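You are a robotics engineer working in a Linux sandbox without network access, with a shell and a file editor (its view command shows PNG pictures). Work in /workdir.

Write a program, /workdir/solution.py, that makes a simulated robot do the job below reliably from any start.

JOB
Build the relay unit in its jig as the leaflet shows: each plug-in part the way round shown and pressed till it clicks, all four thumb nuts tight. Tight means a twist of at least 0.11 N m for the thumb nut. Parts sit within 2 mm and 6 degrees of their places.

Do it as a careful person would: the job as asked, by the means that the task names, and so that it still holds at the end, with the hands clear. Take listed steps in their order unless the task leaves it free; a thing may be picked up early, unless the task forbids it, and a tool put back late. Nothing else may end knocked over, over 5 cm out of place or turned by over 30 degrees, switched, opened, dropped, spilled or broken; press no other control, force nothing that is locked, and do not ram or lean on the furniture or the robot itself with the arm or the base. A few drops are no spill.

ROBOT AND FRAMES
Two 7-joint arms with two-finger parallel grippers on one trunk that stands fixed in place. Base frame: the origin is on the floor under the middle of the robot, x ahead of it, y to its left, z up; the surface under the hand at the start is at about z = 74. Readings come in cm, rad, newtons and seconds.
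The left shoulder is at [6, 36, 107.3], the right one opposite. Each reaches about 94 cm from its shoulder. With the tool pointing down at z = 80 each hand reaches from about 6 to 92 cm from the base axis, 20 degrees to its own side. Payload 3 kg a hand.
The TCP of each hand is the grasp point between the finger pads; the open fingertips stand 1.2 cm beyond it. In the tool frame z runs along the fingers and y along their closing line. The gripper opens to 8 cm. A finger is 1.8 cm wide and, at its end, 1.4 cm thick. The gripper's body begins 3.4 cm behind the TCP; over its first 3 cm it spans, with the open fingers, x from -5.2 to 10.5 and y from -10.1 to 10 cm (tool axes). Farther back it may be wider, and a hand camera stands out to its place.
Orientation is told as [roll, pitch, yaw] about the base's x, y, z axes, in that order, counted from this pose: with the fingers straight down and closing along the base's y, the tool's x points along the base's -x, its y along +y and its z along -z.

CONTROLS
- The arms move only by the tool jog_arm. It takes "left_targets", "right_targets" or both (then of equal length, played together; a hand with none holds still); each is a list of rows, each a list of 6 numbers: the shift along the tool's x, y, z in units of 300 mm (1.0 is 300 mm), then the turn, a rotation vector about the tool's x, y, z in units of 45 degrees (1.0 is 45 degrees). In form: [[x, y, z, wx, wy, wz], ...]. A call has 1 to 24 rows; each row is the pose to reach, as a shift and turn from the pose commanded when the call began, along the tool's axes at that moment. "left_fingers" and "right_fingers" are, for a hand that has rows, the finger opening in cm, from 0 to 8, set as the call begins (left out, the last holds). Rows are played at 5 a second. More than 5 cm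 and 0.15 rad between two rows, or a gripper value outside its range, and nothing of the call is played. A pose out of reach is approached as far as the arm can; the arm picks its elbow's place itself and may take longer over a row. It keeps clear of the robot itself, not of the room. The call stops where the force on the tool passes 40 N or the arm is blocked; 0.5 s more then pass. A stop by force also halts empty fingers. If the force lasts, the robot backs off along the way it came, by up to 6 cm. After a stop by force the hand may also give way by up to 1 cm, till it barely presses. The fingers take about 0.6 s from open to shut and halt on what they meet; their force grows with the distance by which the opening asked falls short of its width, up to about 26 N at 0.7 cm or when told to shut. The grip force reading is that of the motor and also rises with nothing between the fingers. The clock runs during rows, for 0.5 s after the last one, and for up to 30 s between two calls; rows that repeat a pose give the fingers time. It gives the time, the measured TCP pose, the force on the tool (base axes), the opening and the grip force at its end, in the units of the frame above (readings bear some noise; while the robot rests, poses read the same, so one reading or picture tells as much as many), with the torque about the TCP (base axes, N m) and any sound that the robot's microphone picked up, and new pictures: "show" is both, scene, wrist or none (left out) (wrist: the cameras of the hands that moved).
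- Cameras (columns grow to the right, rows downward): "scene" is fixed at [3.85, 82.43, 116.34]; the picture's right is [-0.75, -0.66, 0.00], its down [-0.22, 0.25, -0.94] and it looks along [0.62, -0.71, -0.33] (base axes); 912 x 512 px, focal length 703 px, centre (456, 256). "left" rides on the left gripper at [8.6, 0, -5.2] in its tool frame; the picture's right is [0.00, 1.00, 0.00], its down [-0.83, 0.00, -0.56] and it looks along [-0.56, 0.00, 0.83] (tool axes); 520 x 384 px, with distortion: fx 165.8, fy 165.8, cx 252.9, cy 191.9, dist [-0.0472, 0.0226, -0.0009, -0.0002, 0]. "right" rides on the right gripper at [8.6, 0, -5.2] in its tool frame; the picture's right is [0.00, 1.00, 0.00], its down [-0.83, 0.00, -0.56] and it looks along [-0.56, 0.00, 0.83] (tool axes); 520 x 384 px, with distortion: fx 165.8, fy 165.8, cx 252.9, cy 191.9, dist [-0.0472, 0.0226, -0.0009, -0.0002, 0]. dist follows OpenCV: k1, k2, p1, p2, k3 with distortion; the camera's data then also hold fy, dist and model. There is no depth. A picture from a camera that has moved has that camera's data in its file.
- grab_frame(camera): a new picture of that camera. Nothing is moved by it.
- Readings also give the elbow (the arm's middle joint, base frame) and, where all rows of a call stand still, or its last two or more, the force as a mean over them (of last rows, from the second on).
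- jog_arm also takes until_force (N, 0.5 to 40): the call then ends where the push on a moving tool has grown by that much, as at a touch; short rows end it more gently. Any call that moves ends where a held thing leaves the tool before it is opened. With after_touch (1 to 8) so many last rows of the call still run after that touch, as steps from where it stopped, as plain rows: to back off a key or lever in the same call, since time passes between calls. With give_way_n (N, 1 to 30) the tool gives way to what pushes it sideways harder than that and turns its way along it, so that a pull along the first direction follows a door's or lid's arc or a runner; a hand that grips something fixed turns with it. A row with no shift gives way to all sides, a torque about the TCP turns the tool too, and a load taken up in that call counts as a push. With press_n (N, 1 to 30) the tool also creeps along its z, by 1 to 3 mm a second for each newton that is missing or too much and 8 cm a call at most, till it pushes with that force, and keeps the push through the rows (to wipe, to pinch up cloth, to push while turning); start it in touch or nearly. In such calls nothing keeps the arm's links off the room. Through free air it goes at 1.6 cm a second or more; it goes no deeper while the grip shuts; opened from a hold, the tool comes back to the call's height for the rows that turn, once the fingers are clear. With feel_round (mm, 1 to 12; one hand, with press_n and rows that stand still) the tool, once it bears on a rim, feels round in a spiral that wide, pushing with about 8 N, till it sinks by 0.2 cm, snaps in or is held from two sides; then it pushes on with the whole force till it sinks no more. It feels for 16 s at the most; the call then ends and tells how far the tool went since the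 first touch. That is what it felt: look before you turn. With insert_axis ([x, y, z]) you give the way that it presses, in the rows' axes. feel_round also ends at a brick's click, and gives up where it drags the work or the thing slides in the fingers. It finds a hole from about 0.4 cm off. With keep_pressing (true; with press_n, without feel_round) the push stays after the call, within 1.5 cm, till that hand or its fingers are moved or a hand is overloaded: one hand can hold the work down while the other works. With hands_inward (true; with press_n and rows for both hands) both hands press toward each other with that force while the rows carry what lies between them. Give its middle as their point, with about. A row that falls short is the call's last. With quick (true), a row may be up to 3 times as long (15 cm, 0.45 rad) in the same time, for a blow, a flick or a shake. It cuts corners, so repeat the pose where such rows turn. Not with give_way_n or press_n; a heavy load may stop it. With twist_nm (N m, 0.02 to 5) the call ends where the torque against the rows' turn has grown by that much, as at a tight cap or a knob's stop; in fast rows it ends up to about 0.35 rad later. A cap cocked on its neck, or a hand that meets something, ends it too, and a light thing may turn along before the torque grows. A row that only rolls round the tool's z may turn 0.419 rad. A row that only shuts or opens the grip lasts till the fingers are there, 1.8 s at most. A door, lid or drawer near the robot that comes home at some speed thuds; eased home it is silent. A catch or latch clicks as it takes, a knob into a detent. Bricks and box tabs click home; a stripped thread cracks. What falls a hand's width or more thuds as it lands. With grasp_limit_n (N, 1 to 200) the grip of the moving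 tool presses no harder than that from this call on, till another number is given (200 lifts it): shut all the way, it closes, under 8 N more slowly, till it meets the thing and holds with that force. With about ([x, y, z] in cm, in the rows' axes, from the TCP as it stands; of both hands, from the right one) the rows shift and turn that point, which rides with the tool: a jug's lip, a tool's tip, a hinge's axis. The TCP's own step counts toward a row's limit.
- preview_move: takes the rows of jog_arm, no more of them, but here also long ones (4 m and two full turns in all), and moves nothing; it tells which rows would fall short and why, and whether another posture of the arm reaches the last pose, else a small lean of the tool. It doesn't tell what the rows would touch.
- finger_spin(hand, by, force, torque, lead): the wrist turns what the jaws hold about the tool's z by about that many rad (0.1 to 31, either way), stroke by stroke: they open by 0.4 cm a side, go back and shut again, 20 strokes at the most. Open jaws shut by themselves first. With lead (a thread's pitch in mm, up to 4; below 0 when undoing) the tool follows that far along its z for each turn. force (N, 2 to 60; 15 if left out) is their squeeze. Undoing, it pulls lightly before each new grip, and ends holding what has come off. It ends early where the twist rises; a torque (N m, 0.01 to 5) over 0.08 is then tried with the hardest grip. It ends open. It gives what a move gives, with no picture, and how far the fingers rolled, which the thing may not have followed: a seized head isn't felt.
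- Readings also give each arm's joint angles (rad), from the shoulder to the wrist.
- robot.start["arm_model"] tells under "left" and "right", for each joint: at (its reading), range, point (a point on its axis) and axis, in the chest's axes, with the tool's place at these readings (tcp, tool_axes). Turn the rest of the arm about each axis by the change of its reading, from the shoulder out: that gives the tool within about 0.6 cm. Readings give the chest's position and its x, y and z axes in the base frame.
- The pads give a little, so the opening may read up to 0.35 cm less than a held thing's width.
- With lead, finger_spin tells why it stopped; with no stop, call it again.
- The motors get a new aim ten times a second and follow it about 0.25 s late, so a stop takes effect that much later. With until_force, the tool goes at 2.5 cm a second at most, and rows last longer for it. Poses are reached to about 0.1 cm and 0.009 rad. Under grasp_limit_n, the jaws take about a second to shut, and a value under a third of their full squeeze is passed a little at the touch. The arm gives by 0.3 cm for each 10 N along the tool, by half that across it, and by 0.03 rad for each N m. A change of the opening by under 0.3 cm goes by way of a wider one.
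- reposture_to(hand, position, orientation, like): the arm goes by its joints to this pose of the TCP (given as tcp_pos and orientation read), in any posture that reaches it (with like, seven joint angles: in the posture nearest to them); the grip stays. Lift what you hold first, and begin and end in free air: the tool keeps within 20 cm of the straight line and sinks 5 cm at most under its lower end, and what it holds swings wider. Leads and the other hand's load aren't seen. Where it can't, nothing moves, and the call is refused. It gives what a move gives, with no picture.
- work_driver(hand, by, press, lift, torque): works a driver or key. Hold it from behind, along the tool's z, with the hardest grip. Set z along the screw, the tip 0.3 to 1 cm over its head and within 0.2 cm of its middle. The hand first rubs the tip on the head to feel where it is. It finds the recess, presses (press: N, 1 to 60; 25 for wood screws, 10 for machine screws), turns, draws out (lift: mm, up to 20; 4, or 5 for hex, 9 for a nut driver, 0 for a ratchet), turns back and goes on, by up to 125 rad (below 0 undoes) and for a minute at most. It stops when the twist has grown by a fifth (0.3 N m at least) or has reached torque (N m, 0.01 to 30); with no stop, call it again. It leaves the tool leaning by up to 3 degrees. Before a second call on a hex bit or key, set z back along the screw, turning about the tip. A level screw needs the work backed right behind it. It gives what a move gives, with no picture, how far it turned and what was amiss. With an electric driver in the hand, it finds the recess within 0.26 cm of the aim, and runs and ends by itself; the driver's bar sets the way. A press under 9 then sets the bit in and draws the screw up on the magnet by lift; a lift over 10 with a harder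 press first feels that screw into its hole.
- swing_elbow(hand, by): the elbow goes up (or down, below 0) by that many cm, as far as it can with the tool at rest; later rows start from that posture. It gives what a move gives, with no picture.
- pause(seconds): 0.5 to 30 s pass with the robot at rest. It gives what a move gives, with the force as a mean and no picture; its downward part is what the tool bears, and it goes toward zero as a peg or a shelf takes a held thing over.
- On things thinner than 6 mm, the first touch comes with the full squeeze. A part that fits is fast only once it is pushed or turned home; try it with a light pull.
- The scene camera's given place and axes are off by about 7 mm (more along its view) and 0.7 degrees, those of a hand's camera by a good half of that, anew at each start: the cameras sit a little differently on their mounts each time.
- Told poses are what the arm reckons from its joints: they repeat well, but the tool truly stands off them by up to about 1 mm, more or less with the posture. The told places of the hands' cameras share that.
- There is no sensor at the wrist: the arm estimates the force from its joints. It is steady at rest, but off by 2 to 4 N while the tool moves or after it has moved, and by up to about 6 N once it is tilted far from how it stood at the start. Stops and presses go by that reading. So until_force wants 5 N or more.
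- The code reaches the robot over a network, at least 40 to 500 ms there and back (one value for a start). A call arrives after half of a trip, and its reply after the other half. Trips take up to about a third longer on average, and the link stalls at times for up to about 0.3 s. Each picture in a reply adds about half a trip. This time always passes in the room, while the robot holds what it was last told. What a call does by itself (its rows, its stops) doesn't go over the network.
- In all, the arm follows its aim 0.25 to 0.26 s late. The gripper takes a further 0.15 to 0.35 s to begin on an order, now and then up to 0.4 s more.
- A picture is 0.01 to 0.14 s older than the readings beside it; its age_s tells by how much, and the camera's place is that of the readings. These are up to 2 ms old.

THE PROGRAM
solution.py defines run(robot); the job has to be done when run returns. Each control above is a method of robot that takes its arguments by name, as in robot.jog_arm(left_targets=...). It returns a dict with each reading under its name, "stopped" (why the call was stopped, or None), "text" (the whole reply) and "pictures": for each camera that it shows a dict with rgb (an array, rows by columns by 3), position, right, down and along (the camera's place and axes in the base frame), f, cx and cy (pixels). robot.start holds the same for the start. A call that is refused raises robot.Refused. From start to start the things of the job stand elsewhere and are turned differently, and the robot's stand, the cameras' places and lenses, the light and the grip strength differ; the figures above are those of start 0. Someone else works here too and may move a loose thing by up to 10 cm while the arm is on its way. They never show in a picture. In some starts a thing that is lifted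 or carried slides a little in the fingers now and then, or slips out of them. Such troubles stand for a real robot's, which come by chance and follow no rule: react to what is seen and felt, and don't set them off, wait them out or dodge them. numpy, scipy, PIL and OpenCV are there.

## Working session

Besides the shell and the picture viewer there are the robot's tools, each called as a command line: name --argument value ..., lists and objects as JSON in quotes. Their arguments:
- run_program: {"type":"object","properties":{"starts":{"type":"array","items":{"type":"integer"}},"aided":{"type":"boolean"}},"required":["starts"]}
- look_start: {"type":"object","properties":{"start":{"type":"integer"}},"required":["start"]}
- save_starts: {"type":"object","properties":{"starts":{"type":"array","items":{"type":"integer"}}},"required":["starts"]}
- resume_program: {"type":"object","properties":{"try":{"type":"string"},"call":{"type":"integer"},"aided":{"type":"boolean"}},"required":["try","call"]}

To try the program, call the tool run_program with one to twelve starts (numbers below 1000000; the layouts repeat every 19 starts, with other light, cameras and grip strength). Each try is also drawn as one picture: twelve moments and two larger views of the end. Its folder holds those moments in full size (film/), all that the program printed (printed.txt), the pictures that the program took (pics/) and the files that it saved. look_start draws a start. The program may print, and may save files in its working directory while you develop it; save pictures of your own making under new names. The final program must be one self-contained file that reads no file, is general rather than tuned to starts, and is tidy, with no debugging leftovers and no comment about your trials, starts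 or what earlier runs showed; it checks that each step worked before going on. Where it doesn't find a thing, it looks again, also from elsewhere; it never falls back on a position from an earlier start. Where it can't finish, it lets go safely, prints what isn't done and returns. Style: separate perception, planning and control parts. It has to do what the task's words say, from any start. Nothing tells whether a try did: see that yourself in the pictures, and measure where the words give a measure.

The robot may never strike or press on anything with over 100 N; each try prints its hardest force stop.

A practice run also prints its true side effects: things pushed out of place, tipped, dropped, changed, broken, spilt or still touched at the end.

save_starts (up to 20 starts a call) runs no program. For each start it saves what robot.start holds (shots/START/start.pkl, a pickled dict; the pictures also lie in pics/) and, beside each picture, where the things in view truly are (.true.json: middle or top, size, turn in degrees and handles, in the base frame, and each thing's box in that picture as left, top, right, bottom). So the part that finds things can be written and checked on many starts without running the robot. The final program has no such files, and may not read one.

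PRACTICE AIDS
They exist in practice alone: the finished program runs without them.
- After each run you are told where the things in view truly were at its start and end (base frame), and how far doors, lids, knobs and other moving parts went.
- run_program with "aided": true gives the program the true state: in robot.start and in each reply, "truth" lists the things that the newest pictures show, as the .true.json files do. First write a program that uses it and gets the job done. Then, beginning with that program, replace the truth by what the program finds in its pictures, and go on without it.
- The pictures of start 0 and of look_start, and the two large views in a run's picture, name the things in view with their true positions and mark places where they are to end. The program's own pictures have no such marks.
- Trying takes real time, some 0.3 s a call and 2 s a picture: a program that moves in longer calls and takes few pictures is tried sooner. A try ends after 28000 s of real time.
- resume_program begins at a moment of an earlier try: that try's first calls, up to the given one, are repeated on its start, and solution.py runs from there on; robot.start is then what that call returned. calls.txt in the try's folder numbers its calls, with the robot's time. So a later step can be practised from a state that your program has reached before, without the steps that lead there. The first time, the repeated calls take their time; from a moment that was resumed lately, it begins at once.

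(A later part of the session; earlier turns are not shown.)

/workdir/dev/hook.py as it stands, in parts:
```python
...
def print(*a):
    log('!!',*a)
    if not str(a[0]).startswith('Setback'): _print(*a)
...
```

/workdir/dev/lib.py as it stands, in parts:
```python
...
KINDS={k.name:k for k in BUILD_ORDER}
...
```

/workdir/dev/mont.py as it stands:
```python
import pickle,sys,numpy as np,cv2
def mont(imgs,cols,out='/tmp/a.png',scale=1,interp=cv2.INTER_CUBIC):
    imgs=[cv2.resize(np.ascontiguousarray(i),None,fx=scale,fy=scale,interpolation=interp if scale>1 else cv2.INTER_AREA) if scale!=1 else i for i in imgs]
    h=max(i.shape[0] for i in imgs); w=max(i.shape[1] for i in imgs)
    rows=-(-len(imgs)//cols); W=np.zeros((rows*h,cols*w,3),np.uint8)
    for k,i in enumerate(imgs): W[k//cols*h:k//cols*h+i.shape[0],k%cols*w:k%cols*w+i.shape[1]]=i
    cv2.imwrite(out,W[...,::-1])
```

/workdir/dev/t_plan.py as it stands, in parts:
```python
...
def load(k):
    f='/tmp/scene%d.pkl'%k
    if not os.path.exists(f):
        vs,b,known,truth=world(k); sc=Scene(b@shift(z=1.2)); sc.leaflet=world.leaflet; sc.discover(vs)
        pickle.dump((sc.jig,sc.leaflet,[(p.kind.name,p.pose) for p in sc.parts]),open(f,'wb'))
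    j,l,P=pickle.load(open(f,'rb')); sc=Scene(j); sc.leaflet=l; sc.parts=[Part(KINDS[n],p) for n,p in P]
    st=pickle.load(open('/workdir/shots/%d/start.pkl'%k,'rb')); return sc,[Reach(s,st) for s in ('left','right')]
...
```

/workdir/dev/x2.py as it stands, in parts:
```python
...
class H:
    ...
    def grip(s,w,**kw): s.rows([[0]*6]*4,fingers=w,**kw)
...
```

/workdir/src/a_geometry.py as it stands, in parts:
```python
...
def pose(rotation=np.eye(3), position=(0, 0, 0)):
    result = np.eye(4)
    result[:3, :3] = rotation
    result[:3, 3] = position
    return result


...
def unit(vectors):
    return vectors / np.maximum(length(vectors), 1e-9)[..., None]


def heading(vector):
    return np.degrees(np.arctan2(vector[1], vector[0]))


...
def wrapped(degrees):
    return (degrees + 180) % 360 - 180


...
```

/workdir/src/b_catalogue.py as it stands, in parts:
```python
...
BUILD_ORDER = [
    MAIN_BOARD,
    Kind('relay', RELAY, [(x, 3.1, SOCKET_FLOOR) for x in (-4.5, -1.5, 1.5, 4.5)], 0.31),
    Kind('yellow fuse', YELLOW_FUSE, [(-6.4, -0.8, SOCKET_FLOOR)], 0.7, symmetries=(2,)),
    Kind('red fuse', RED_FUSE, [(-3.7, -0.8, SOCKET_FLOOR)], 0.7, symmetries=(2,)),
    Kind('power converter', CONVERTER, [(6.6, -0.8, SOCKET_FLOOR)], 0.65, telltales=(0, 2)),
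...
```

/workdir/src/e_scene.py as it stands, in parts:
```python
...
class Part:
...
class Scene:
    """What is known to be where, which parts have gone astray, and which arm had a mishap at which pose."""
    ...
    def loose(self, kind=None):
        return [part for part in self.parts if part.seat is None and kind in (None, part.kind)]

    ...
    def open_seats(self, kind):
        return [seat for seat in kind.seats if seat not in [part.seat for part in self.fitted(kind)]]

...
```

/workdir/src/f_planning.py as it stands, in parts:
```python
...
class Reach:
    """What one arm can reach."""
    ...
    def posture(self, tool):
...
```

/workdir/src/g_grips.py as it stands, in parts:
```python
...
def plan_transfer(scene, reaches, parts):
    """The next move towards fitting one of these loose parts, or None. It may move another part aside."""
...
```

```bash
cd /workdir; python3 dev/brief.py 018_start27 | cut -c1-230; grep -n "force" runs/018_start27/log.txt | grep -v until_force | cut -c1-260 | head -12
```

```text
#49 l:board(93.0,23.0,75.6)L0>L0 d1.2 w2.4 36/36 v15q.85L0
#120 l:relay(70.5,24.6,75.8)L16>seat d1.5 w1.2 16/0 v27q.99L16 DROP !!! Setback: test drop.
#143 D- D- D- D- D- D- D49 v56q.90L90 l:relay(78.0,6.1,75.6)L0>seat d0.9 w2.9 10/10 v59q.04L0
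#263 l:relay(51.5,34.0,75.0)L94>L90 d0.6 w2.9 0/11 v63q.94L94
#286 r:relay(40.3,1.9,74.7)L90>L0 d0.6 w2.9 30/60 v68q.04L90
#315 r:relay(40.4,-0.8,75.6)L0>seat d1.5 w2.9 0/0 v73q.05L0 DROP !!! Setback: test drop.
#331 D75 v78q.03L0 r:relay(61.4,-4.3,78.5)L0>seat d1.5 w1.2 0/0 v81q.06L0
#369 l:relay(92.3,26.8,74.7)L90>L90 d1.1 w2.9 32/32 v85q.94L90
#394 r:relay(40.4,-4.0,74.7)L90>L0 d0.6 w2.9 30/60 v89q.01L90
#441 l:fuse(44.6,22.2,75.4)L0>seat d1.5 w0.8 0/0 v98q.91L0 DROP[([44.6,22.2,75.3],0)] !!! Setback: test drop.
#460 D100 v103q.92L0 l:fuse(44.6,22.2,75.4)L0>seat d1.5 w0.8 0/0 v106q.92L0
#499 l:fuse(73.1,12.1,75.5)L0>seat d1.5 w0.8 10/10 v110q.86L0 DROP[([72.5,11.6,75.3],0)] !!! Setback: test drop.
#516 D112 v115q.89L0 r:fuse(72.5,11.6,75.4)L0>seat d0.8 w0.8 20/20 v118q.91L0
#688 r:space(78.3,-8.5,76.1)L0>seat d1.5 w1.2 0/0 v148q.95L0 DROP !!! Setback: test drop.
#704 D150 v153q.98L0 r:space(78.3,-8.4,76.0)L0>seat d1.5 w1.2 0/0 v156q.96L0
#812 r:nut(46.9,-4.1,74.7)L0>seat d0.9 w2.0 0/0 v175q.97L0 DROP !!! Setback: test drop.
#828 D177 v180q.93L0 l:nut(48.2,1.8,74.7)L0>seat d0.9 w2.0 0/0 v183q.98L0
#875 r:nut(47.4,-3.4,74.7)L0>seat d0.9 w2.0 0/0 v187q.97L0 DROP !!! Setback: test drop.
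#894 D189 v192q0.87L0 r:nut(63.1,-18.4,74.9)L26>L0 d0.4 w2.0 13/18 v195q.96L30 DROP !!! Setback: test drop.
#939 D199 v202q.92L94 r:nut(47.7,-4.2,74.8)L94>L90 d1.1 w1.4 0/4 31s v205q.90L90
#982 l:nut(46.4,-0.9,75.0)L90>L16 d0.9 w2.0 45/29 v210q.91L90
#1029 r:nut(74.5,0.9,75.2)L107>L90 d0.8 w1.6 0/17 v219q1.20L0 !longer where it was.
#1042 D- D225 v228q.74L0 l:nut(60.7,6.8,81.5)L0>seat d0.9 w2.0 0/0 v231q.74L0 !from after the stop)
#1115 l:nut(60.1,6.2,84.6)L2>seat d0.9 w2.0 2/0 v233q.88L0 !otherwise than it seemed.
#1121 l:nut(58.1,4.1,82.2)L0>seat d0.9 w2.0 0/0 v235q.89L0 !thing left the tool
#1135 D237 v240q.84L93 l:nut(40.1,-4.2,74.9)L93>L90 d1.1 w1.4 0/3 v243q.93L90
#1185 l:nut(46.3,-1.0,75.0)L90>L16 d0.9 w2.0 45/29 v248q.86L90 !from after the stop)
#1212 r:nut(43.5,-0.9,74.7)L0>seat d0.9 w2.0 0/0 v253q.97L0 !not meet the thread.
#1244 r:nut(46.2,-1.0,74.7)L0>seat d0.9 w2.0 0/0 v258q.96L0 !not meet the thread.
#1271 r:nut(46.5,-1.0,74.7)L0>seat d0.9 w2.0 0/0 v263q.97L0 !not meet the thread.
#1297 l:nut(46.4,-1.0,74.7)L0>seat d0.9 w2.0 0/0 v268q.95L0 !not meet the thread.
#1327 r:nut(46.4,-0.9,74.7)L0>seat d0.9 w2.0 0/0 v273q.95L0 !not meet the thread.
#1356 r:nut(46.5,-1.0,74.7)L0>seat d0.9 w2.0 0/0 v278q.96L0 !not meet the thread.
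#1384 l:nut(46.4,-1.1,74.7)L0>seat d0.9 w2.0 0/0 v283q.98L0 !not meet the thread.
#1413 l:nut(46.4,-1.0,74.7)L0>seat d0.9 w2.0 0/0 v288q.98L0 !not meet the thread.
#1439 l:nut(46.3,-1.0,74.7)L0>seat d0.9 w2.0 0/0 v293q.98L0 !not meet the thread.
#1465 r:nut(46.4,-1.0,74.7)L0>seat d0.9 w2.0 0/0 v298q.96L0 !not meet the thread.
#1494 l:nut(46.4,-0.9,74.7)L0>seat d0.9 w2.0 0/0 v303q.98L0 !not meet the thread.
#1523 r:nut(46.4,-1.0,74.7)L0>seat d0.9 w2.0 0/0 v308q.97L0 !not meet the thread.
#1552 r:nut(46.4,-1.0,74.7)L0>seat d0.9 w2.0 0/0 v313q.97L0 !not meet the thread.
#1578 l:nut(46.4,-1.0,74.7)L0>seat d0.9 w2.0 0/0 v318q.98L0 !not meet the thread.
#1607 r:nut(46.4,-0.9,74.7)L0>seat d0.9 w2.0 0/0 v323q.97L0 !not meet the thread.
#1637 l:nut(46.2,-1.0,74.7)L0>seat d0.9 w2.0 0/0 v328q.00L0 !not meet the thread.
#1667 r:nut(46.3,-1.0,74.7)L0>seat d0.9 w2.0 0/0 v333q.95L0 !not meet the thread.
#1696 l:nut(46.5,-1.1,74.7)L0>seat d0.9 w2.0 0/0 v338q.96L0 !not meet the thread.
#1725 r:nut(46.3,-0.9,74.7)L0>seat d0.9 w2.0 0/0 v343q.39L130 v345q1.20L0 !longer where it was.
#1747 D349 v352q.93L0 r:nut(52.8,-7.2,74.6)L0>seat d0.9 w2.0 0/0 v355q.90L0 !not meet the thread.
#1792 r:nut(46.4,-1.0,74.7)L0>seat d0.9 w2.0 0/0 v360q.97L0 !not meet the thread.
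#1818 l:nut(46.5,-1.1,74.7)L0>seat d0.9 w2.0 0/0 v365q.98L0 !not meet the thread.
#1847 l:nut(46.4,-0.9,74.7)L0>seat d0.9 w2.0 0/0 v370q.98L0 !not meet the thread.
#1873 r:nut(46.4,-1.0,74.7)L0>seat d0.9 w2.0 0/0 v375q.96L0 !not meet the thread. !1 x thumb nut.
664:   #810 t1373 finger r 0 {'by': 4, 'force': 15, 'torque': 0.16, 'lead': 0.8} [69.93, -8.11, 82.47] F [2.5, -0.1, 0.5] Mz 0.13 w 2.9 0.0   3.997
715:   #873 t1495 finger l 0 {'by': 4, 'force': 15, 'torque': 0.16, 'lead': 0.8} [69.83, 6.1, 82.58] F [0.5, -0.7, 0.0] Mz -0.02 w 3.01 0.0   3.997
829:   #1027 t1782 finger l 0 {'by': 4, 'force': 15, 'torque': 0.16, 'lead': 0.8} [60.67, 6.78, 82.56] F [-0.2, -1.1, 0.7] Mz -0.05 w 2.9 0.1   3.997
867:   #1088 t1898 jog_ar l 13  [60.67, 4.87, 85.36] F [-0.3, 0.5, -3.5] Mz 0.04 w 1.85 24.1 stopped in row 5 (left hand): the force on the tool passed its limit at 48 N (the readings are from after the stop); the commanded pose is now the measured one  
870:   #1092 t1903 jog_ar l 14  [46.49, -1.22, 81.1] F [-3.3, 0.9, 3.4] Mz 0.17 w 1.78 24.3 stopped in row 12 (left hand): the force on the tool passed its limit at 51 N (the readings are from after the stop); the commanded pose is now the measured one  
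872:   #1095 t1906 jog_ar l 9  [46.46, -1.14, 81.19] F [-2.6, 0.1, 4.3] Mz 0.0 w 1.78 23.6 stopped in row 8 (left hand): the force on the tool passed its limit at 50 N (the readings are from after the stop); the commanded pose is now the measured one  
874:   #1098 t1909 jog_ar l 12  [46.48, -1.06, 81.11] F [-1.7, -0.9, 3.2] Mz -0.08 w 1.78 23.7 stopped in row 10 (left hand): the force on the tool passed its limit at 46 N (the readings are from after the stop); the commanded pose is now the measured one  
876:   #1101 t1913 jog_ar l 11  [46.39, -1.12, 81.15] F [1.7, -1.8, 1.2] Mz 0.03 w 1.78 24.1 stopped in row 10 (left hand): the force on the tool passed its limit at 45 N (the readings are from after the stop); the commanded pose is now the measured one  
879:   #1105 t1921 jog_ar l 8  [46.49, -1.17, 80.99] F [1.5, 0.1, 0.3] Mz -0.11 w 1.82 24.2 stopped in row 6 (left hand): the force on the tool passed its limit at 57 N (the readings are from after the stop); the commanded pose is now the measured one  
881:   #1108 t1925 jog_ar l 11  [46.49, -1.19, 81.06] F [-2.4, -1.0, 1.3] Mz -0.04 w 1.82 24.2 stopped in row 10 (left hand): the force on the tool passed its limit at 44 N (the readings are from after the stop); the commanded pose is now the measured one  
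888:!! Setback: stopped in row 5 (left hand): the force on the tool passed its limit at 48 N (the readings are from after the stop); the commanded pose is now the measured one.
950:   #1203 t2074 jog_ar l 18  [44.05, -1.38, 80.57] F [0.6, -0.8, -0.8] Mz -0.14 w 1.78 24.1 stopped in row 17 (left hand): the force on the tool passed its limit at 51 N (the readings are from after the stop); the commanded pose is now the measured one  
```

```bash
cd /workdir && python3 dev/brief.py 018_start24 | cut -c1-200; grep -E "NONE|ENDLESS" /tmp/c2.txt /tmp/c3.txt
```

```text
#93 l:relay(70.5,6.1,75.5)L0>seat d1.5 w1.2 0/0 v24q.02L0 DROP !!! Setback: test drop.
#109 D26 v29q.93L90 l:relay(46.8,8.9,75.5)L0>seat d1.5 w1.2 0/0 v32q.06L0
#168 l:relay(72.9,5.2,75.5)L90>L90 d1.5 w1.2 0/0 v40q.00L90
#191 l:relay(38.4,-9.0,75.5)L90>L0 d1.1 w1.2 51/39 !finds no free way.
#220 l:relay(38.4,-9.0,75.5)L90>L90 d1.5 w2.8 0/0 v47q.89L90
#244 r:relay(41.4,-9.0,75.5)L90>L0 d1.1 w1.2 51/39 !finds no free way.
#247 l:relay(41.4,-9.0,75.5)L90>L90 d1.5 w1.2 0/0 v52q.84L90
#271 l:relay(41.4,-9.0,75.5)L90>L0 d1.1 w1.2 51/39 v57q.85L90
#311 l:fuse(46.8,3.1,75.4)L0>seat d1.5 w2.9 0/0 v65q.95L0 DROP[([45.4,3.4,74.4],90)] !!! Setback: test drop.
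#328 D67 v70q.87L90 l:fuse(45.4,3.3,74.5)L90>L90 d0.6 w2.9 0/0 v73q.85L90
#371 l:fuse(38.4,-6.0,74.5)L90>L0 d0.4 w2.9 30/60 v78q.83L90
#438 l:conve(36.7,4.5,75.3)L0>seat d1.5 w1.6 0/0 v91q.10L0 DROP[([56.6,-9.3,77.9],90)] !!! Setback: test drop.
#458 D- D- D- D102 v105q.52L79 l:conve(56.7,-9.3,78.2)L79>L90 d1.1 w2.7 0/30 v108q.37L86 !longer where it was.
#532 D112 v115q.48L90 r:conve(56.6,-9.2,77.9)L90>L90 d0.8 w2.6 0/0 v118q.39L97 !longer where it was.
#566 D122 v125q.47L74 l:conve(56.6,-9.2,77.9)L90>L90 d0.8 w2.6 0/0 v128q.57L90 !otherwise than it seemed.
#602 l:conve(57.0,-8.8,77.8)L90>L90 d0.8 w2.6 0/0 v132q.35L97 !longer where it was.
#615 D136 v139q.68L90 r:conve(56.6,-9.3,77.9)L90>L90 d1.1 w2.6 0/0 v142q.80L90 !otherwise than it seemed.
#650 r:conve(56.6,-9.3,77.8)L90>L90 d0.8 w2.6 0/0 v146q.72L90 !beside the power converter.
#666 D150 v153q.96L0 v156q.95L0 v159q.88L0 D162 v165q.46L74 r:conve(56.6,-9.3,78.0)L90>L90 d0.8 w2.6 0/0 v168q.39L97 !longer where it was.
#737 D172 v175q.54L93 l:conve(56.7,-9.2,77.9)L93>L90 d0.8 w2.7 0/3 v178q.32L171 !longer where it was.
#773 D182 v185q.51L90 l:conve(56.6,-9.2,77.9)L90>L90 d0.8 w2.6 0/0 v188q.38L98 !longer where it was.
#811 D- D195 v198q.50L90 r:conve(57.0,-8.8,77.9)L90>L90 d0.8 w2.6 0/0 v201q.38L47 !longer where it was.
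#855 D205 v208q.50L90 r:conve(57.0,-8.8,77.9)L90>L90 d1.1 w3.0 0/0 v211q.60L90 !otherwise than it seemed.
#886 r:conve(57.0,-8.8,77.8)L90>L90 d0.8 w3.0 0/0 v215q.83L90 !otherwise than it seemed.
#898 l:conve(56.6,-9.3,77.8)L90>L90 d0.8 w2.6 0/0 v219q.42L90 !longer where it was.
#915 D223 v226q.46L74 r:conve(56.7,-9.2,77.9)L78>L0 d0.8 w2.6 21/60 v229q.84L90 !otherwise than it seemed.
#949 r:conve(56.7,-9.3,77.8)L90>L90 d0.8 w2.6 0/0 v233q.81L90
#972 r:conve(41.4,-6.0,74.8)L90>L0 d0.8 w2.6 33/57 v238q.06L90 !thing left the tool
#991 D242 v245q.02L90 r:conve(46.8,-13.3,74.8)L90>L90 d1.1 w2.6 0/0 v248q.05L90
#1034 l:conve(38.3,-3.0,74.8)L90>L0 d0.8 w2.6 33/57 v253q.05L90
#1082 l:card(55.9,17.6,76.2)L2>seat d1.5 w0.7 2/0 v262q.68L0 v264q.64L0 DROP[([56.4,10.5,74.9],78)] !!! Setback: test drop.
#1111 D268 v271q.83L79 l:card(56.4,10.5,74.9)L79>L0 d0.4 w3.3 22/60 v274q.81L78 !on the logic card.
#1152 D278 v281q.82L80 r:card(56.5,10.5,74.9)L80>L0 d0.4 w3.3 42/39 v284q.84L78 !thing left the tool
#1195 D288 v291q.84L76 l:card(54.7,9.9,74.8)L76>L90 d0.6 w3.5 8/6 v294q.82L77
#1240 r:card(38.4,-3.0,74.4)L90>L0 d0.4 w3.3 30/60 v299q.85L90 !on the logic card.
#1263 D303 v306q.93L90 l:card(38.6,-2.9,74.4)L90>L0 d0.4 w3.3 30/60 v309q.83L90 !on the logic card.
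#1305 D313 v316q.92L90 l:card(38.6,-2.9,74.4)L90>L0 d0.4 w3.3 30/60 v319q.82L90 !on the logic card.
#1349 D323 v326q.91L90 r:card(38.5,-2.9,74.4)L90>L0 d0.4 w3.3 30/60 v329q.84L90 !on the logic card.
#1389 D333 v336q.93L90 l:card(38.5,-2.5,74.4)L90>L0 d0.4 w3.3 51/39 v339q.93L90 !on the logic card.
#1427 D342 v345q.93L90 l:card(38.5,-2.5,74.4)L90>L0 d0.4 w3.3 30/60 v348q.82L90 !on the logic card.
#1470 D352 v355q.92L90 r:card(38.4,-2.4,74.4)L90>L0 d0.4 w3.3 30/60 v358q.83L90 !on the logic card.
#1510 D362 v365q.92L90 l:card(38.5,-2.4,74.4)L90>L0 d0.4 w3.3 51/39 v368q.93L90 !on the logic card.
#1548 D371 v374q.93L90 l:card(38.4,-2.5,74.4)L90>L0 d0.4 w3.3 51/39 v377q.94L90 !on the logic card.
#1587 D380 v383q.93L90 l:card(38.3,-2.6,74.4)L90>L90 d0.6 w3.1 8/8 v386q.89L90
#1635 r:card(41.4,-6.0,74.4)L90>L0 d0.4 w3.3 30/60 v391q.88L90 !on the logic card.
#1657 D395 v398q.90L90 l:card(41.7,-5.6,74.4)L90>L0 d0.4 w3.3 30/60 v401q.84L90 !on the logic card.
#1699 D405 v408q.91L90 r:card(41.6,-5.7,74.4)L90>L0 d0.4 w3.3 30/60 v411q.87L90 !on the logic card.
#1739 D415 v418q.91L90 l:card(41.6,-5.7,74.4)L90>L0 d0.4 w3.3 30/60 v421q.83L90 !on the logic card.
#1782 D425 v428q.91L90 r:card(41.6,-5.7,74.4)L90>L0 d0.4 w3.3 30/60 v431q.86L90 !on the logic card.
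#1822 D435 v438q.92L90 l:card(41.6,-5.7,74.4)L90>L0 d0.4 w3.3 30/60 v441q.85L90 !on the logic card.
#1865 D445 v448q.91L90 l:card(41.7,-5.8,74.4)L90>L90 d0.6 w3.1 8/8 v451q.88L90
#1915 l:card(38.4,-3.1,74.4)L90>L0 d0.4 w3.3 30/60 v456q.83L90 !on the logic card.
#1933 D- D- D466 v469q.89L90 r:card(38.8,-2.7,74.4)L90>L0 d0.4 w3.3 30/60 v472q.83L90 !on the logic card.
#1994 D- D- D482 v485q.91L90 l:card(38.8,-2.7,74.4)L90>L0 d0.4 w3.3 30/60 v488q.82L90 !on the logic card.
#2057 D492 v495q.90L90 r:card(38.8,-2.8,74.4)L90>L0 d0.4 w3.3 30/60 v498q.84L90 !on the logic card.
#2097 D502 v505q.89L90 l:card(38.8,-2.7,74.4)L90>L0 d0.4 w3.3 30/60 v508q.84L90 !on the logic card.
#2140 D512 v515q.90L90 r:card(38.8,-2.7,74.4)L90>L90 d0.6 w3.4 8/8 v518q.92L90
#2185 r:card(38.4,-3.0,74.4)L90>L90 d0.6 w3.1 8/8 v523q.89L90
#2208 l:card(38.4,-6.0,74.4)L90>L0 d0.4 w3.3 30/60 v528q.87L90 !on the logic card.
#2230 D532 v535q.94L90 r:card(38.8,-6.3,74.4)L90>L0 d0.4 w3.3 30/60 v538q.82L90 !on the logic card. !4 x thumb nut.
```

```bash
cd /workdir && cat dev/seg.sh; bash dev/seg.sh 018_start24 1240 1263 | cut -c1-200 | tail -14;  bash dev/seg.sh 018_start24 1415 1427 | cut -c1-200 | tail -9; grep -A1 "'left_fingers': 0.0\|'right_fingers': 0.0" runs/018_start24/log.txt | grep "fingers': 0.0" | awk '{for(i=1;i<=NF;i++) if($i=="w") printf "%s:%s ", $1,$(i+1)}' | cut -c300-900; cat /tmp/c2.txt /tmp/c3.txt | wc -l
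```

```text
#!/bin/bash
# seg.sh RUN FROM TO : log lines between call numbers
awk -v a=$2 -v b=$3 '/^   #/{n=substr($1,2)+0} n>=a&&n<=b' /workdir/runs/$1/log.txt | sed -e 's/; the commanded pose is now the measured one//' -e "s/jog_ar //" -e "s/stopped in row/STOP/" -e "s/ (\(left\|right\) hand)//" -e "s/'//g" -e 's/, / /g' -e 's/  */ /g' | cut -c1-${4:-220}
 #1246 t2704 r 24 {right_fingers: 4.7} [35.35 -13.66 102.02] F [-0.1 -1.4 1.8] Mz 0.12 w 4.68 0.0 
 #1247 t2707 r 12 {right_fingers: 4.7} [34.92 -4.09 84.27] F [-1.5 1.9 2.4] Mz 0.25 w 4.68 0.1 
 #1250 t2710 r 7 {right_fingers: 4.7} [39.77 -8.89 82.33] F [0.4 1.9 0.9] Mz 0.1 w 4.68 0.0 
 #1253 t2714 r 9 {right_fingers: 4.7} [36.47 2.7 82.28] F [0.2 1.8 2.0] Mz 0.23 w 4.68 0.0 
 #1256 t2717 r 7 {right_fingers: 4.7} [40.61 -2.45 77.78] F [-1.0 -0.2 2.6] Mz 0.12 w 4.68 0.1 
 confirm v [299 300 301 302] q0.85 s0.85 [ -0.03 -0.41 0.32 -10.66 -0.06 0.02] [38.66 -2.88 74.38] lean 90 mark 0.00
 #1258 t2722 r 3 {right_fingers: 4.7} [40.33 -2.65 76.56] F [-0.6 0.8 0.5] Mz 0.18 w 4.68 0.2 
 #1259 t2724 r 4 {until_force: 8} [39.76 -2.7 75.65] F [-1.0 1.3 2.5] Mz 0.13 w 4.68 0.1 
 #1260 t2726 r 1 {right_fingers: 0.0} [39.8 -2.72 75.7] F [-1.3 -0.3 3.2] Mz 0.13 w 2.69 41.0 
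 #1261 t2727 r 1 {right_fingers: 3.3} [39.81 -2.72 75.7] F [-1.0 0.7 1.3] Mz 0.16 w 3.28 0.1 
 #1262 t2728 r 1 {right_fingers: 3.73} [39.79 -2.72 75.69] F [-1.2 1.0 1.6] Mz 0.2 w 3.7 0.0 
 #1263 t2730 r 5 [41.04 -2.64 77.72] F [-0.9 1.1 0.6] Mz 0.04 w 3.7 0.0 
!! Setback: the fingers did not close squarely on the logic card.
== logic card after call 1263 t 2730 real 2136
 confirm v [339 340 341] q0.93 s0.93 [ 0. 0.02 0.03 0.13 -0.01 0. ] [38.49 -2.56 74.4 ] lean 90 mark 0.00
 #1422 t3042 l 2 {left_fingers: 4.7} [40.6 -2.7 76.28] F [0.0 -2.2 2.1] Mz 0.26 w 4.68 0.1 
 #1423 t3043 l 4 {until_force: 8} [39.85 -2.58 75.67] F [-0.8 -1.4 2.7] Mz 0.14 w 4.68 0.1 
 #1424 t3045 l 1 {left_fingers: 0.0} [39.87 -2.58 75.68] F [-0.9 -1.4 2.8] Mz 0.15 w 2.69 40.8 
 #1425 t3047 l 1 {left_fingers: 3.3} [39.87 -2.58 75.68] F [-0.9 -1.3 2.9] Mz 0.18 w 3.3 0.0 
 #1426 t3048 l 1 {left_fingers: 3.75} [39.87 -2.58 75.68] F [-0.6 -1.2 3.1] Mz 0.19 w 3.81 0.1 
 #1427 t3050 l 5 [41.71 -2.69 77.17] F [-1.0 0.3 1.0] Mz 0.38 w 3.81 0.0 
!! Setback: the fingers did not close squarely on the logic card.
== logic card after call 1427 t 3050 real 2309
.0 #1149:2.66 #1191:3.25 #1195:0.0 #1232:3.08 #1260:2.69 #1302:2.66 #1346:2.66 #1386:2.69 #1424:2.69 #1467:2.66 #1507:2.66 #1545:2.69 #1584:2.69 #1627:3.08 #1654:2.69 #1696:2.69 #1736:2.69 #1779:2.66 #1819:2.69 #1862:2.66 #1907:3.08 #1930:2.66 #1991:2.66 #2054:2.66 #2094:2.69 #2137:2.69 #2177:3.08 #2200:3.08 #2227:2.69 #2267:2.66 
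66
```

```bash
cd /workdir && for s in 19 20 22 23 28 16; do echo "-- $s"; python3 dev/brief.py 018_start$s | sed -e 's/ DROP.*test drop\./ DROP/' | grep -E '!|F|NONE|nut.*>L|D- D- D- D-' | cut -c1-190; done; grep -h "preview" runs/018_start*/log.txt | sed -E 's/[0-9.#-]+//g' | cut -c1-110 | sort | uniq -c | sort -rn | head
```

```text
-- 19
#256 l:relay(48.4,7.0,74.6)L90>L0 d0.5 w2.9 33/57 v56q.01L90 !finds no free way.
#433 l:fuse(48.3,7.0,74.4)L90>L0 d0.4 w2.9 30/60 v90q.93L90 !thing left the tool
#522 l:fuse(51.4,7.0,75.3)L0>seat d1.5 w0.8 0/0 !right hand fell short.
#1085 r:nut(47.7,-17.1,74.6)L0>seat d0.9 w2.0 0/0 v225q.95L0 !relay unit is built.
-- 20
#317 l:conve(89.5,7.0,75.4)L0>L0 d0.8 w2.8 56/56 v68q.06L0 DROP[([41.7,-3.3,75.3],90)] !finds no free way.
#395 r:conve(41.4,-10.9,75.5)L90>L0 d1.4 w1.6 36/54 !finds no free way.
#406 r:conve(41.4,-10.9,75.5)L90>L0 d1.2 w1.6 57/33 !finds no free way.
#406 l:conve(41.4,-10.9,75.5)L90>L90 d1.5 w1.6 0/0 v83q.93L90 !otherwise than it seemed.
#419 r:conve(41.1,-11.1,75.5)L90>L90 d1.5 w1.6 0/0 v87q.08L90 !otherwise than it seemed.
#565 D115 v118q.81L90 l:plug(51.2,13.6,76.2)L90>L0 d1.4 w1.4 33/57 v121q.92L90 !otherwise than it seemed.
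#817 l:space(41.4,-10.9,74.7)L90>L0 d0.4 w1.2 48/42 v170q.66L90 !squarely on the spacer.
#992 l:nut(37.1,-29.4,74.7)L0>seat d0.9 w2.0 0/0 v206q.93L0 !relay unit is built.
-- 22
#293 r:fuse(35.4,2.1,74.5)L90>L0 d0.4 w2.9 30/60 v62q.89L90 !otherwise than it seemed.
#305 l:fuse(36.0,1.7,74.4)L90>L0 d0.4 w2.9 30/60 v66q.89L90 !finds no free way.
#531 r:conve(38.3,-7.0,74.8)L90>L0 d0.8 w2.6 33/57 v109q.10L90 !finds no free way.
#982 l:nut(72.8,-0.4,74.6)L0>L0 d0.8 w2.0 6/6 v202q.94L0 DROP
#1044 r:nut(74.8,-4.8,74.6)L180>L180 d0.8 w1.8 8/8 v214q.93L180 DROP
#1063 D216 v219q.91L180 r:nut(70.7,-4.2,74.6)L180>L180 d0.8 w1.8 8/8 v222q.94L180
#1105 l:nut(41.3,-0.9,74.7)L180>L106 d0.8 w2.0 48/26 v227q.96L180
#1131 l:nut(38.4,-1.0,74.9)L90>L16 d0.9 w2.0 45/29 v232q.87L90
#1154 l:nut(38.4,-1.0,74.7)L0>seat d0.9 w2.0 0/0 v237q.96L0 !relay unit is built.
-- 23
#190 r:relay(46.5,-5.5,74.6)L90>L0 d0.6 w2.9 30/60 v45q.05L90 !finds no free way.
#266 D56 v59q.88L90 l:fuse(46.4,-2.6,74.5)L90>L90 d0.6 w2.7 0/0 v62q.85L90 !beside the yellow fuse.
#305 D66 v69q.88L90 v72q.94L90 v75q.93L0 v78q.06L0 l:fuse(46.4,-2.6,74.5)L90>L90 d0.6 w2.9 0/0 v81q.70L90 !on the yellow fuse.
#614 l:card(43.4,-6.9,74.3)L90>L0 d0.4 w3.3 30/60 v134q.75L90 !otherwise than it seemed.
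#629 r:card(44.3,-7.4,74.3)L90>L90 d0.6 w3.5 8/8 v138q.96L90 !otherwise than it seemed.
#644 l:card(43.7,-7.1,74.4)L90>L0 d0.4 w3.3 30/60 v142q.81L90 !otherwise than it seemed.
#660 l:card(44.3,-7.4,74.3)L90>L0 d0.4 w3.3 51/39 v146q.90L90 !otherwise than it seemed.
#672 r:card(43.8,-7.1,74.4)L90>L0 d0.4 w3.3 30/60 v150q.76L90 !otherwise than it seemed.
#688 l:card(44.2,-7.4,74.3)L90>L0 d0.4 w3.3 51/39 v154q.90L90 !otherwise than it seemed.
#704 l:card(43.8,-7.1,74.4)L90>L0 d0.4 w3.3 30/60 v158q.78L90 !otherwise than it seemed.
#716 l:card(44.3,-7.4,74.3)L90>L0 d0.4 w3.3 51/39 v162q.93L90 !otherwise than it seemed.
#728 r:card(43.8,-7.1,74.4)L90>L0 d0.4 w3.3 30/60 v166q.77L90 !otherwise than it seemed.
#745 l:card(44.3,-7.4,74.3)L90>L90 d0.6 w3.4 0/0 v170q.94L90 !otherwise than it seemed.
#932 D206 v209q.92L90 l:plug(44.7,5.1,74.7)L90>L90 d1.1 w2.4 0/0 v212q.91L90 !otherwise than it seemed.
#963 l:plug(44.7,5.1,74.7)L90>L90 d0.8 w3.1 0/0 v216q.86L90 !otherwise than it seemed.
#975 l:plug(44.7,5.1,74.7)L90>L90 d1.1 w3.1 0/0 v220q.99L90 !otherwise than it seemed.
#1354 D299 v302q.92L0 l:nut(54.7,-9.0,74.7)L0>L0 d0.8 w2.0 6/6 26s v305q.96L0
#1418 r:nut(65.0,-15.3,74.7)L0>L0 d0.9 w2.0 6/6 v312q.91L0
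#1464 r:nut(77.1,-7.4,74.6)L0>L0 d0.8 w2.0 6/6 v319q.90L0
#1507 l:nut(56.0,-0.6,74.6)L0>L0 d0.8 w2.0 12/12 v326q.97L0
#1525 l:nut(46.4,2.1,74.7)L0>seat d0.9 w2.0 0/0 v329q.95L0 !relay unit is built.
-- 28
#128 D30 v33q.98L90 l:relay(69.3,6.1,74.5)L90>L90 d0.8 w2.9 0/0 20s v36q0.87L0 !longer where it was.
#208 r:relay(41.3,-6.0,75.4)L0>seat d1.5 w2.9 0/0 !right hand fell short.
#467 D97 v100q.03L74 r:conve(58.7,-26.2,75.4)L74>L0 d1.4 w1.6 20/54 v103q.04L74 !right hand fell short.
#1013 r:nut(58.4,-29.9,74.6)L0>seat d0.6 w2.0 0/0 v214q.91L0 !relay unit is built.
-- 16
#288 l:card(55.8,12.5,76.2)L2>seat d1.5 w0.7 2/0 v61q.82L0 !thing left the tool
#815 r:nut(59.9,-21.7,75.8)L106>L90 d0.8 w2.0 16/8 19s v178q1.18L0 !longer where it was.
#827 D- D- D182 v183q.96L180 r:nut(64.1,-28.4,74.7)L180>L106 d0.8 w2.0 48/26 16s v186q.95L180
#865 r:nut(38.4,-11.1,74.9)L90>L16 d0.9 w2.0 45/29 !finds no free way.
#881 l:nut(38.4,-11.1,74.9)L90>L90 d1.1 w1.3 0/0 v193q.88L90
#905 l:nut(41.4,-11.1,74.9)L90>L16 d0.9 w2.0 45/29 v198q.84L94
#925 l:nut(38.4,-11.1,74.7)L0>seat d0.9 w2.0 0/0 v202q.96L0 !relay unit is built.
     50     preview (row : joint  at its end ( is at the shoulder); short by  cm and  rad; no clear posture reaches th
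     13     preview (row : joint ,  at its end ( is at the shoulder); short by  cm and  rad; another posture of the a 
     10     preview (row : joint ,  at its end ( is at the shoulder); short by  cm and  rad; another posture of the ar
      5     preview (row : joint  at its end ( is at the shoulder); short by  cm and  rad; another posture of the arm 
      4     preview (row : the arm would meet the other arm; short by  cm and  rad; another posture of the arm reaches
```

```bash
cd /workdir && python3 dev/show.py 018_start24 108 109 110 111 2>&1 | tail -3; cat dev/show.py
```

```text
"""show.py RUN ids... [z]  (z: zoom on the fingers)"""
import sys; sys.path.insert(0,'/workdir/dev')
from lib import *
run=None; ims=[]; z='z' in sys.argv
for a in sys.argv[1:]:
    if 'start' in a: run=a
    elif a!='z':
        v=rview(run,int(a)); im=v.raw[::-1,::-1]
        im=cv2.resize(im[60:220,170:360],None,fx=2.4,fy=2.4,interpolation=cv2.INTER_CUBIC) if z else im.copy()
        cv2.putText(im,a,(4,16),0,.5,(255,255,0),1); ims.append(im)
mont(ims,min(len(ims),4 if z else 3))
```

View /tmp/a.png

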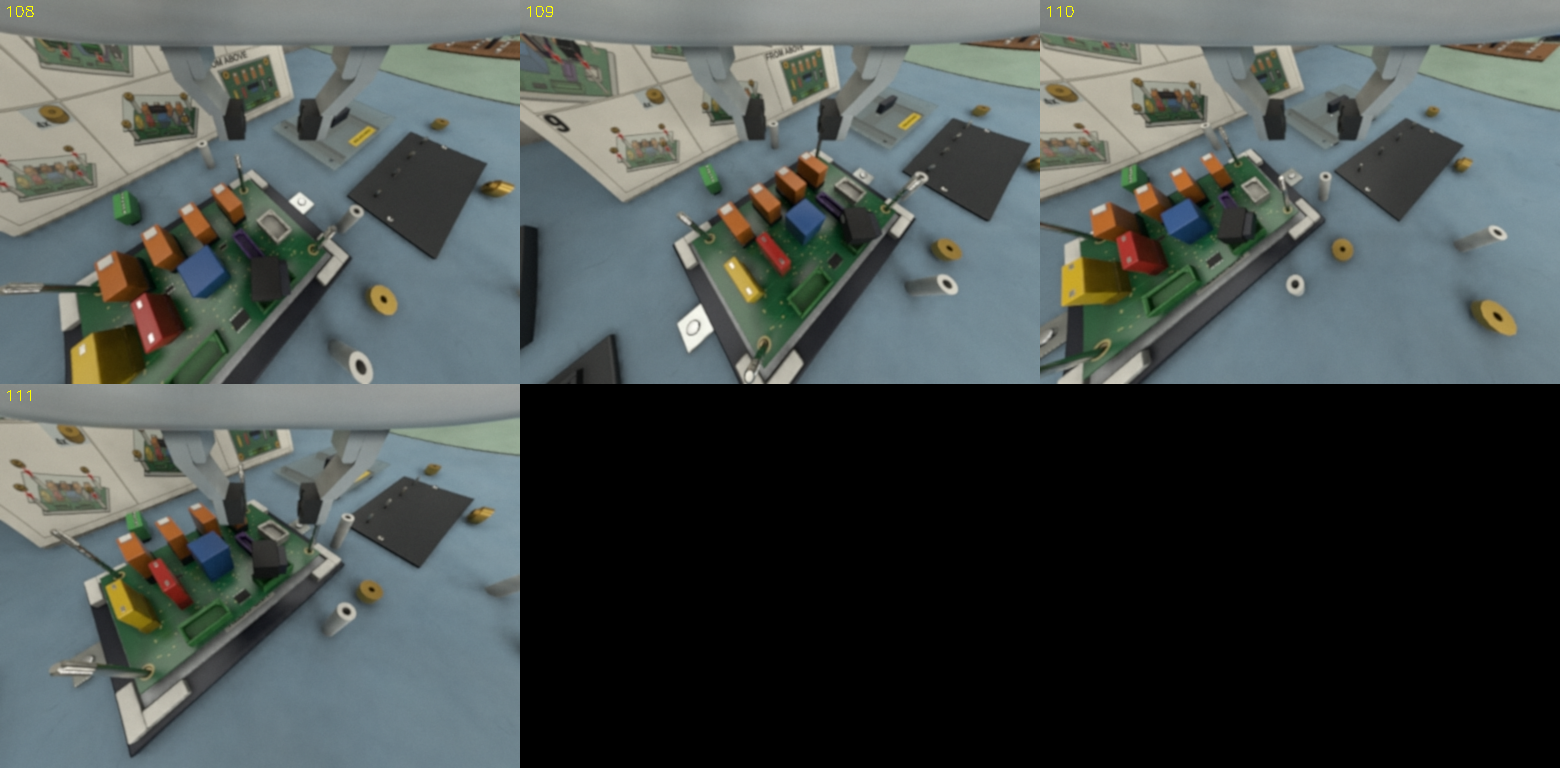

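```bash
cd /workdir; grep -h "preview" runs/018_start*/log.txt | sed -E 's/\(1 is at the shoulder\)//; s/ +/ /g' | cut -c1-190 | awk 'NR%3==0' | head -30
```

```text
 #868 preview (row 24: joint 5 at its end ; short by 1.5 cm and 0.314 rad; no clear posture reaches th [0.073, 0.515, 0.534, 2.271, -0.276, 0.915, -2.84]
 #877 preview (row 11: joint 5 at its end ; short by 0.8 cm and 0.0 rad; no clear posture reaches the [-0.52, 0.094, 1.353, 2.84, -2.601, 0.564, -0.319]
 #273 preview (row 21: joint 5 at its end ; short by 1.4 cm and 0.035 rad; no clear posture reaches th [-0.047, 0.859, 0.721, 1.772, -0.478, 1.339, -2.765]
 #276 preview (row 21: joint 5 at its end ; short by 1.4 cm and 0.0 rad; no clear posture reaches the [-0.047, 0.859, 0.721, 1.772, -0.478, 1.339, -2.765]
 #280 preview (row 19: joint 5 at its end ; short by 0.1 cm and 0.052 rad; no clear posture reaches th [0.223, 0.731, 0.405, 1.789, -0.237, 1.262, -2.922]
 #527 preview (row 1: joint 5, 6 at its end ; short by 0.9 cm and 0.0 rad; another posture of the arm [0.262, -0.227, -0.316, 2.436, -2.854, -0.574, 1.367]
 #329 preview (row 24: joint 5 at its end ; short by 1.0 cm and 0.017 rad; no clear posture reaches th [-0.091, 1.419, 0.759, 0.99, 0.37, 0.244, 1.696]
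 #332 preview (row 24: joint 5 at its end ; short by 1.7 cm and 0.0 rad; no clear posture reaches the [-0.091, 1.419, 0.759, 0.99, 0.37, 0.244, 1.696]
 #336 preview (row 24: joint 5 at its end ; short by 1.7 cm and 0.0 rad; no clear posture reaches the [0.075, 1.323, 0.447, 0.934, 0.915, 0.349, 1.456]
 #969 preview (row 20: the arm would meet the other arm; short by 2.7 cm and 0.052 rad; another posture of the arm reaches t [-0.564, -0.421, -0.035, 2.648, -0.017, 0.916, -0.583]
 #326 preview (row 23: joint 5 at its end ; short by 1.4 cm and 0.192 rad; no clear posture reaches th [0.272, 0.421, 0.424, 2.402, 0.637, 0.59, -2.402]
 #329 preview (row 23: joint 5 at its end ; short by 4.1 cm and 0.0 rad; no clear posture reaches the [0.272, 0.421, 0.424, 2.402, 0.637, 0.59, -2.402]
 #333 preview (row 22: joint 5 at its end ; short by 0.3 cm and 0.332 rad; no clear posture reaches th [0.272, 0.421, 0.424, 2.402, 0.637, 0.588, -2.402]
 #554 preview (row 21: joint 5 at its end ; short by 1.5 cm and 0.017 rad; no clear posture reaches th [0.443, 0.517, 0.248, 2.136, -0.031, 1.075, -2.936]
 #558 preview (row 21: joint 5 at its end ; short by 1.4 cm and 0.052 rad; no clear posture reaches th [0.443, 0.517, 0.248, 2.136, -0.031, 1.075, -2.936]
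 #561 preview (row 20: joint 5 at its end ; short by 0.3 cm and 0.0 rad; no clear posture reaches the [0.443, 0.517, 0.248, 2.136, -0.031, 1.075, -2.936]
 #212 preview (row 21: joint 5 at its end ; short by 0.7 cm and 0.035 rad; no clear posture reaches th [-0.105, 0.525, 0.641, 2.37, 0.682, 0.339, -2.1]
 #216 preview (row 22: joint 5 at its end ; short by 2.8 cm and 0.0 rad; no clear posture reaches the [0.045, 0.485, 0.504, 2.351, 0.833, 0.391, -2.203]
 #192 preview (row 24: joint 5 at its end ; short by 0.3 cm and 0.017 rad; no clear posture reaches th [0.637, 0.511, 0.288, 2.18, -0.297, 0.489, 0.106]
 #199 preview (row 18: joint 2, 7 at its end ; short by 0.5 cm and 0.384 rad; another posture of the a [-0.515, 1.347, 1.11, 2.522, -2.855, 0.833, -1.559]
 #205 preview (row 21: joint 6 at its end ; short by 0.2 cm and 0.07 rad; another posture of the arm r [-0.6, 1.267, 1.229, 2.615, -2.735, 0.826, -1.587]
 #208 preview (row 21: joint 6 at its end ; short by 0.5 cm and 0.332 rad; another posture of the arm [-0.6, 1.267, 1.229, 2.615, -2.735, 0.826, -1.587]
 #211 preview (row 21: joint 6, 7 at its end ; short by 0.3 cm and 0.349 rad; another posture of the a [-0.6, 1.267, 1.229, 2.615, -2.735, 0.826, -1.587]
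 #214 preview (row 21: joint 6, 7 at its end ; short by 0.4 cm and 0.401 rad; another posture of the a [-0.6, 1.267, 1.229, 2.615, -2.735, 0.826, -1.587]
 #209 preview (row 21: joint 6, 7 at its end ; short by 0.6 cm and 0.175 rad; another posture of the a [1.309, 0.429, -0.422, 2.695, -2.838, 0.949, 0.171]
 #212 preview (row 19: joint 6, 7 at its end ; short by 0.4 cm and 0.122 rad; another posture of the a [1.309, 0.429, -0.422, 2.695, -2.838, 0.949, 0.171]
 #218 preview (row 1: joint 6, 7 at its end ; short by 1.1 cm and 0.017 rad; another posture of the ar [1.407, 0.672, -0.808, 2.023, -2.274, -0.569, 2.056]
```

```bash
cd /workdir && cat > dev/t_state.py <<'EOF'
"""t_state.py RUN:call ... : re-plans from a saved state"""
import sys; sys.path.insert(0,'/workdir/dev')
from lib import *
START=pickle.load(open('/workdir/shots/0/start.pkl','rb'))
R=[Reach(s,START) for s in ('left','right')]
def state(run,n):
    (j,l,P,L),cams=pickle.load(open('/workdir/runs/%s/v/state%d.pkl'%(run,n),'rb'))
    sc=Scene(j); sc.leaflet=l; sc.parts=[Part(KINDS[n],p,s) for n,p,s in P]
    return sc,next(k for k in BUILD_ORDER if sc.open_seats(k))
def tell(r,T):
    p=r.posture(T); out=unit((T[:3,3]-r.shoulder)*[1,1,0])
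    return '(%.0f,%.0f) lean%2.0f dir%4.0f cam%+.1f str%.0f bend%3.0f side%.2f roll%4.0f'%(*T[:2,3],p.lean,wrapped(heading(T[:3,2])-heading(out))*r.sign,T[2,0],p.stretch,p.wrist_bend,p.sideways,p.roll)
if __name__=='__main__':
    for a in sys.argv[1:]:
        run,n=a.split(':'); sc,kind=state(run,int(n)); t=plan_transfer(sc,R,sc.loose(kind)); r=R[t.side=='right']
        print(a[4:],t.side[0],tell(r,t.part.pose@t.grip.tool),'->',tell(r,t.goal@t.grip.tool),flush=True)
EOF
echo FAILED; python3 dev/t_state.py 018_start19:256 018_start20:317 018_start20:395 018_start22:531 018_start23:190 018_start24:191 018_start16:865 & (python3 dev/t_state.py 018_start27:286 018_start27:394 018_start27:982 018_start24:371 018_start24:1034 018_start22:1105 018_start22:1131 018_start16:905 > /tmp/ok.txt); wait; echo WORKED; cat /tmp/ok.txt; python3 - <<'EOF'
import pickle,numpy as np
s=pickle.load(open('/workdir/shots/0/start.pkl','rb'))
for side in ('left','right'):
  m=s['arm_model'][side]
  for k in m: print(side,k,np.round(m[k],2).tolist())
EOF
```

```text
FAILED
start19:256 l (49,6) lean33 dir-176 cam-0.5 str57 bend 68 side0.03 roll-133 -> (50,8) lean57 dir   3 cam+0.8 str42 bend 43 side0.05 roll  44
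start20:317 l (88,8) lean56 dir -34 cam+0.8 str70 bend 27 side0.49 roll 140 -> (40,-10) lean56 dir  -7 cam+0.8 str46 bend 37 side0.11 roll  52
start20:395 r (40,-12) lean36 dir   5 cam-0.6 str38 bend 21 side0.08 roll 126 -> (40,-11) lean54 dir   6 cam+0.8 str33 bend 50 side0.10 roll -44
start22:531 r (39,-6) lean33 dir-168 cam-0.5 str49 bend 58 side0.09 roll 130 -> (43,-8) lean57 dir   7 cam+0.8 str37 bend 50 side0.14 roll -43
start23:190 r (47,-7) lean30 dir -74 cam-0.5 str44 bend 30 side0.49 roll  82 -> (45,-5) lean60 dir   9 cam+0.9 str39 bend 50 side0.17 roll -43
start24:191 l (38,-8) lean51 dir  -6 cam+0.8 str45 bend 33 side0.08 roll  53 -> (39,-6) lean39 dir-129 cam-0.6 str56 bend 67 side0.43 roll-110
start16:865 r (38,-11) lean45 dir   7 cam+0.7 str34 bend 38 side0.10 roll -42 -> (39,-11) lean29 dir-172 cam-0.5 str45 bend 50 side0.06 roll 132
WORKED
start27:286 r (41,3) lean30 dir 168 cam-0.5 str56 bend 63 side0.09 roll 141 -> (41,-0) lean60 dir 166 cam+0.9 str64 bend102 side0.15 roll -38
start27:394 r (40,-5) lean30 dir -48 cam-0.5 str39 bend 20 side0.37 roll  80 -> (41,-0) lean60 dir 166 cam+0.9 str64 bend102 side0.15 roll -38
start27:982 l (46,-1) lean45 dir  12 cam+0.7 str46 bend 25 side0.14 roll  28 -> (44,-1) lean29 dir-136 cam-0.5 str54 bend 56 side0.31 roll-112
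start24:371 l (40,-6) lean30 dir-128 cam-0.5 str54 bend 55 side0.36 roll-109 -> (38,-7) lean60 dir 143 cam+0.9 str66 bend100 side0.40 roll  26
start24:1034 l (39,-4) lean33 dir 170 cam-0.5 str56 bend 67 side0.08 roll-140 -> (41,-5) lean57 dir -10 cam+0.8 str43 bend 43 side0.18 roll  51
start22:1105 l (41,-1) lean48 dir -13 cam+0.7 str42 bend 33 side0.17 roll  59 -> (39,-1) lean26 dir-162 cam-0.4 str51 bend 54 side0.12 roll-125
start22:1131 l (38,-1) lean45 dir  19 cam+0.7 str41 bend 32 side0.23 roll  24 -> (39,-1) lean29 dir-161 cam-0.5 str52 bend 58 side0.14 roll-126
start16:905 r (41,-12) lean30 dir -56 cam-0.5 str36 bend 23 side0.42 roll  85 -> (41,-11) lean44 dir   5 cam+0.7 str36 bend 34 side0.07 roll -41
left at [0.07, -0.43, 0.07, 2.68, 0.04, 0.9, 0.12]
left range [[-2.86, 2.86], [-1.73, 1.73], [-2.86, 2.86], [0.1, 3.04], [-2.86, 2.86], [-0.58, 3.12], [-3.65, 2.08]]
left point [[6.0, 36.0, 0.0], [6.0, 36.0, 0.0], [-7.18, 36.99, 28.7], [0.23, 35.86, 32.14], [35.08, 31.57, 14.55], [35.08, 31.57, 14.55], [43.8, 30.57, 3.84]]
left axis [[0.0, 0.0, -1.0], [0.07, 1.0, 0.0], [0.42, -0.03, -0.91], [0.14, 0.99, 0.03], [-0.78, 0.09, 0.63], [0.11, 0.99, -0.0], [0.0, 0.0, 1.0]]Traceback (most recent call last):
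  File "<stdin>", line 5, in <module>
    return _wrapfunc(a, 'round', decimals=decimals, out=out)
    return _wrapit(obj, method, *args, **kwds)
    result = getattr(arr, method)(*args, **kwds)
numpy._core._exceptions._UFuncOutputCastingError: Cannot cast ufunc 'multiply' output from dtype('float64') to dtype('bool') with casting rule 'same_kind'
```

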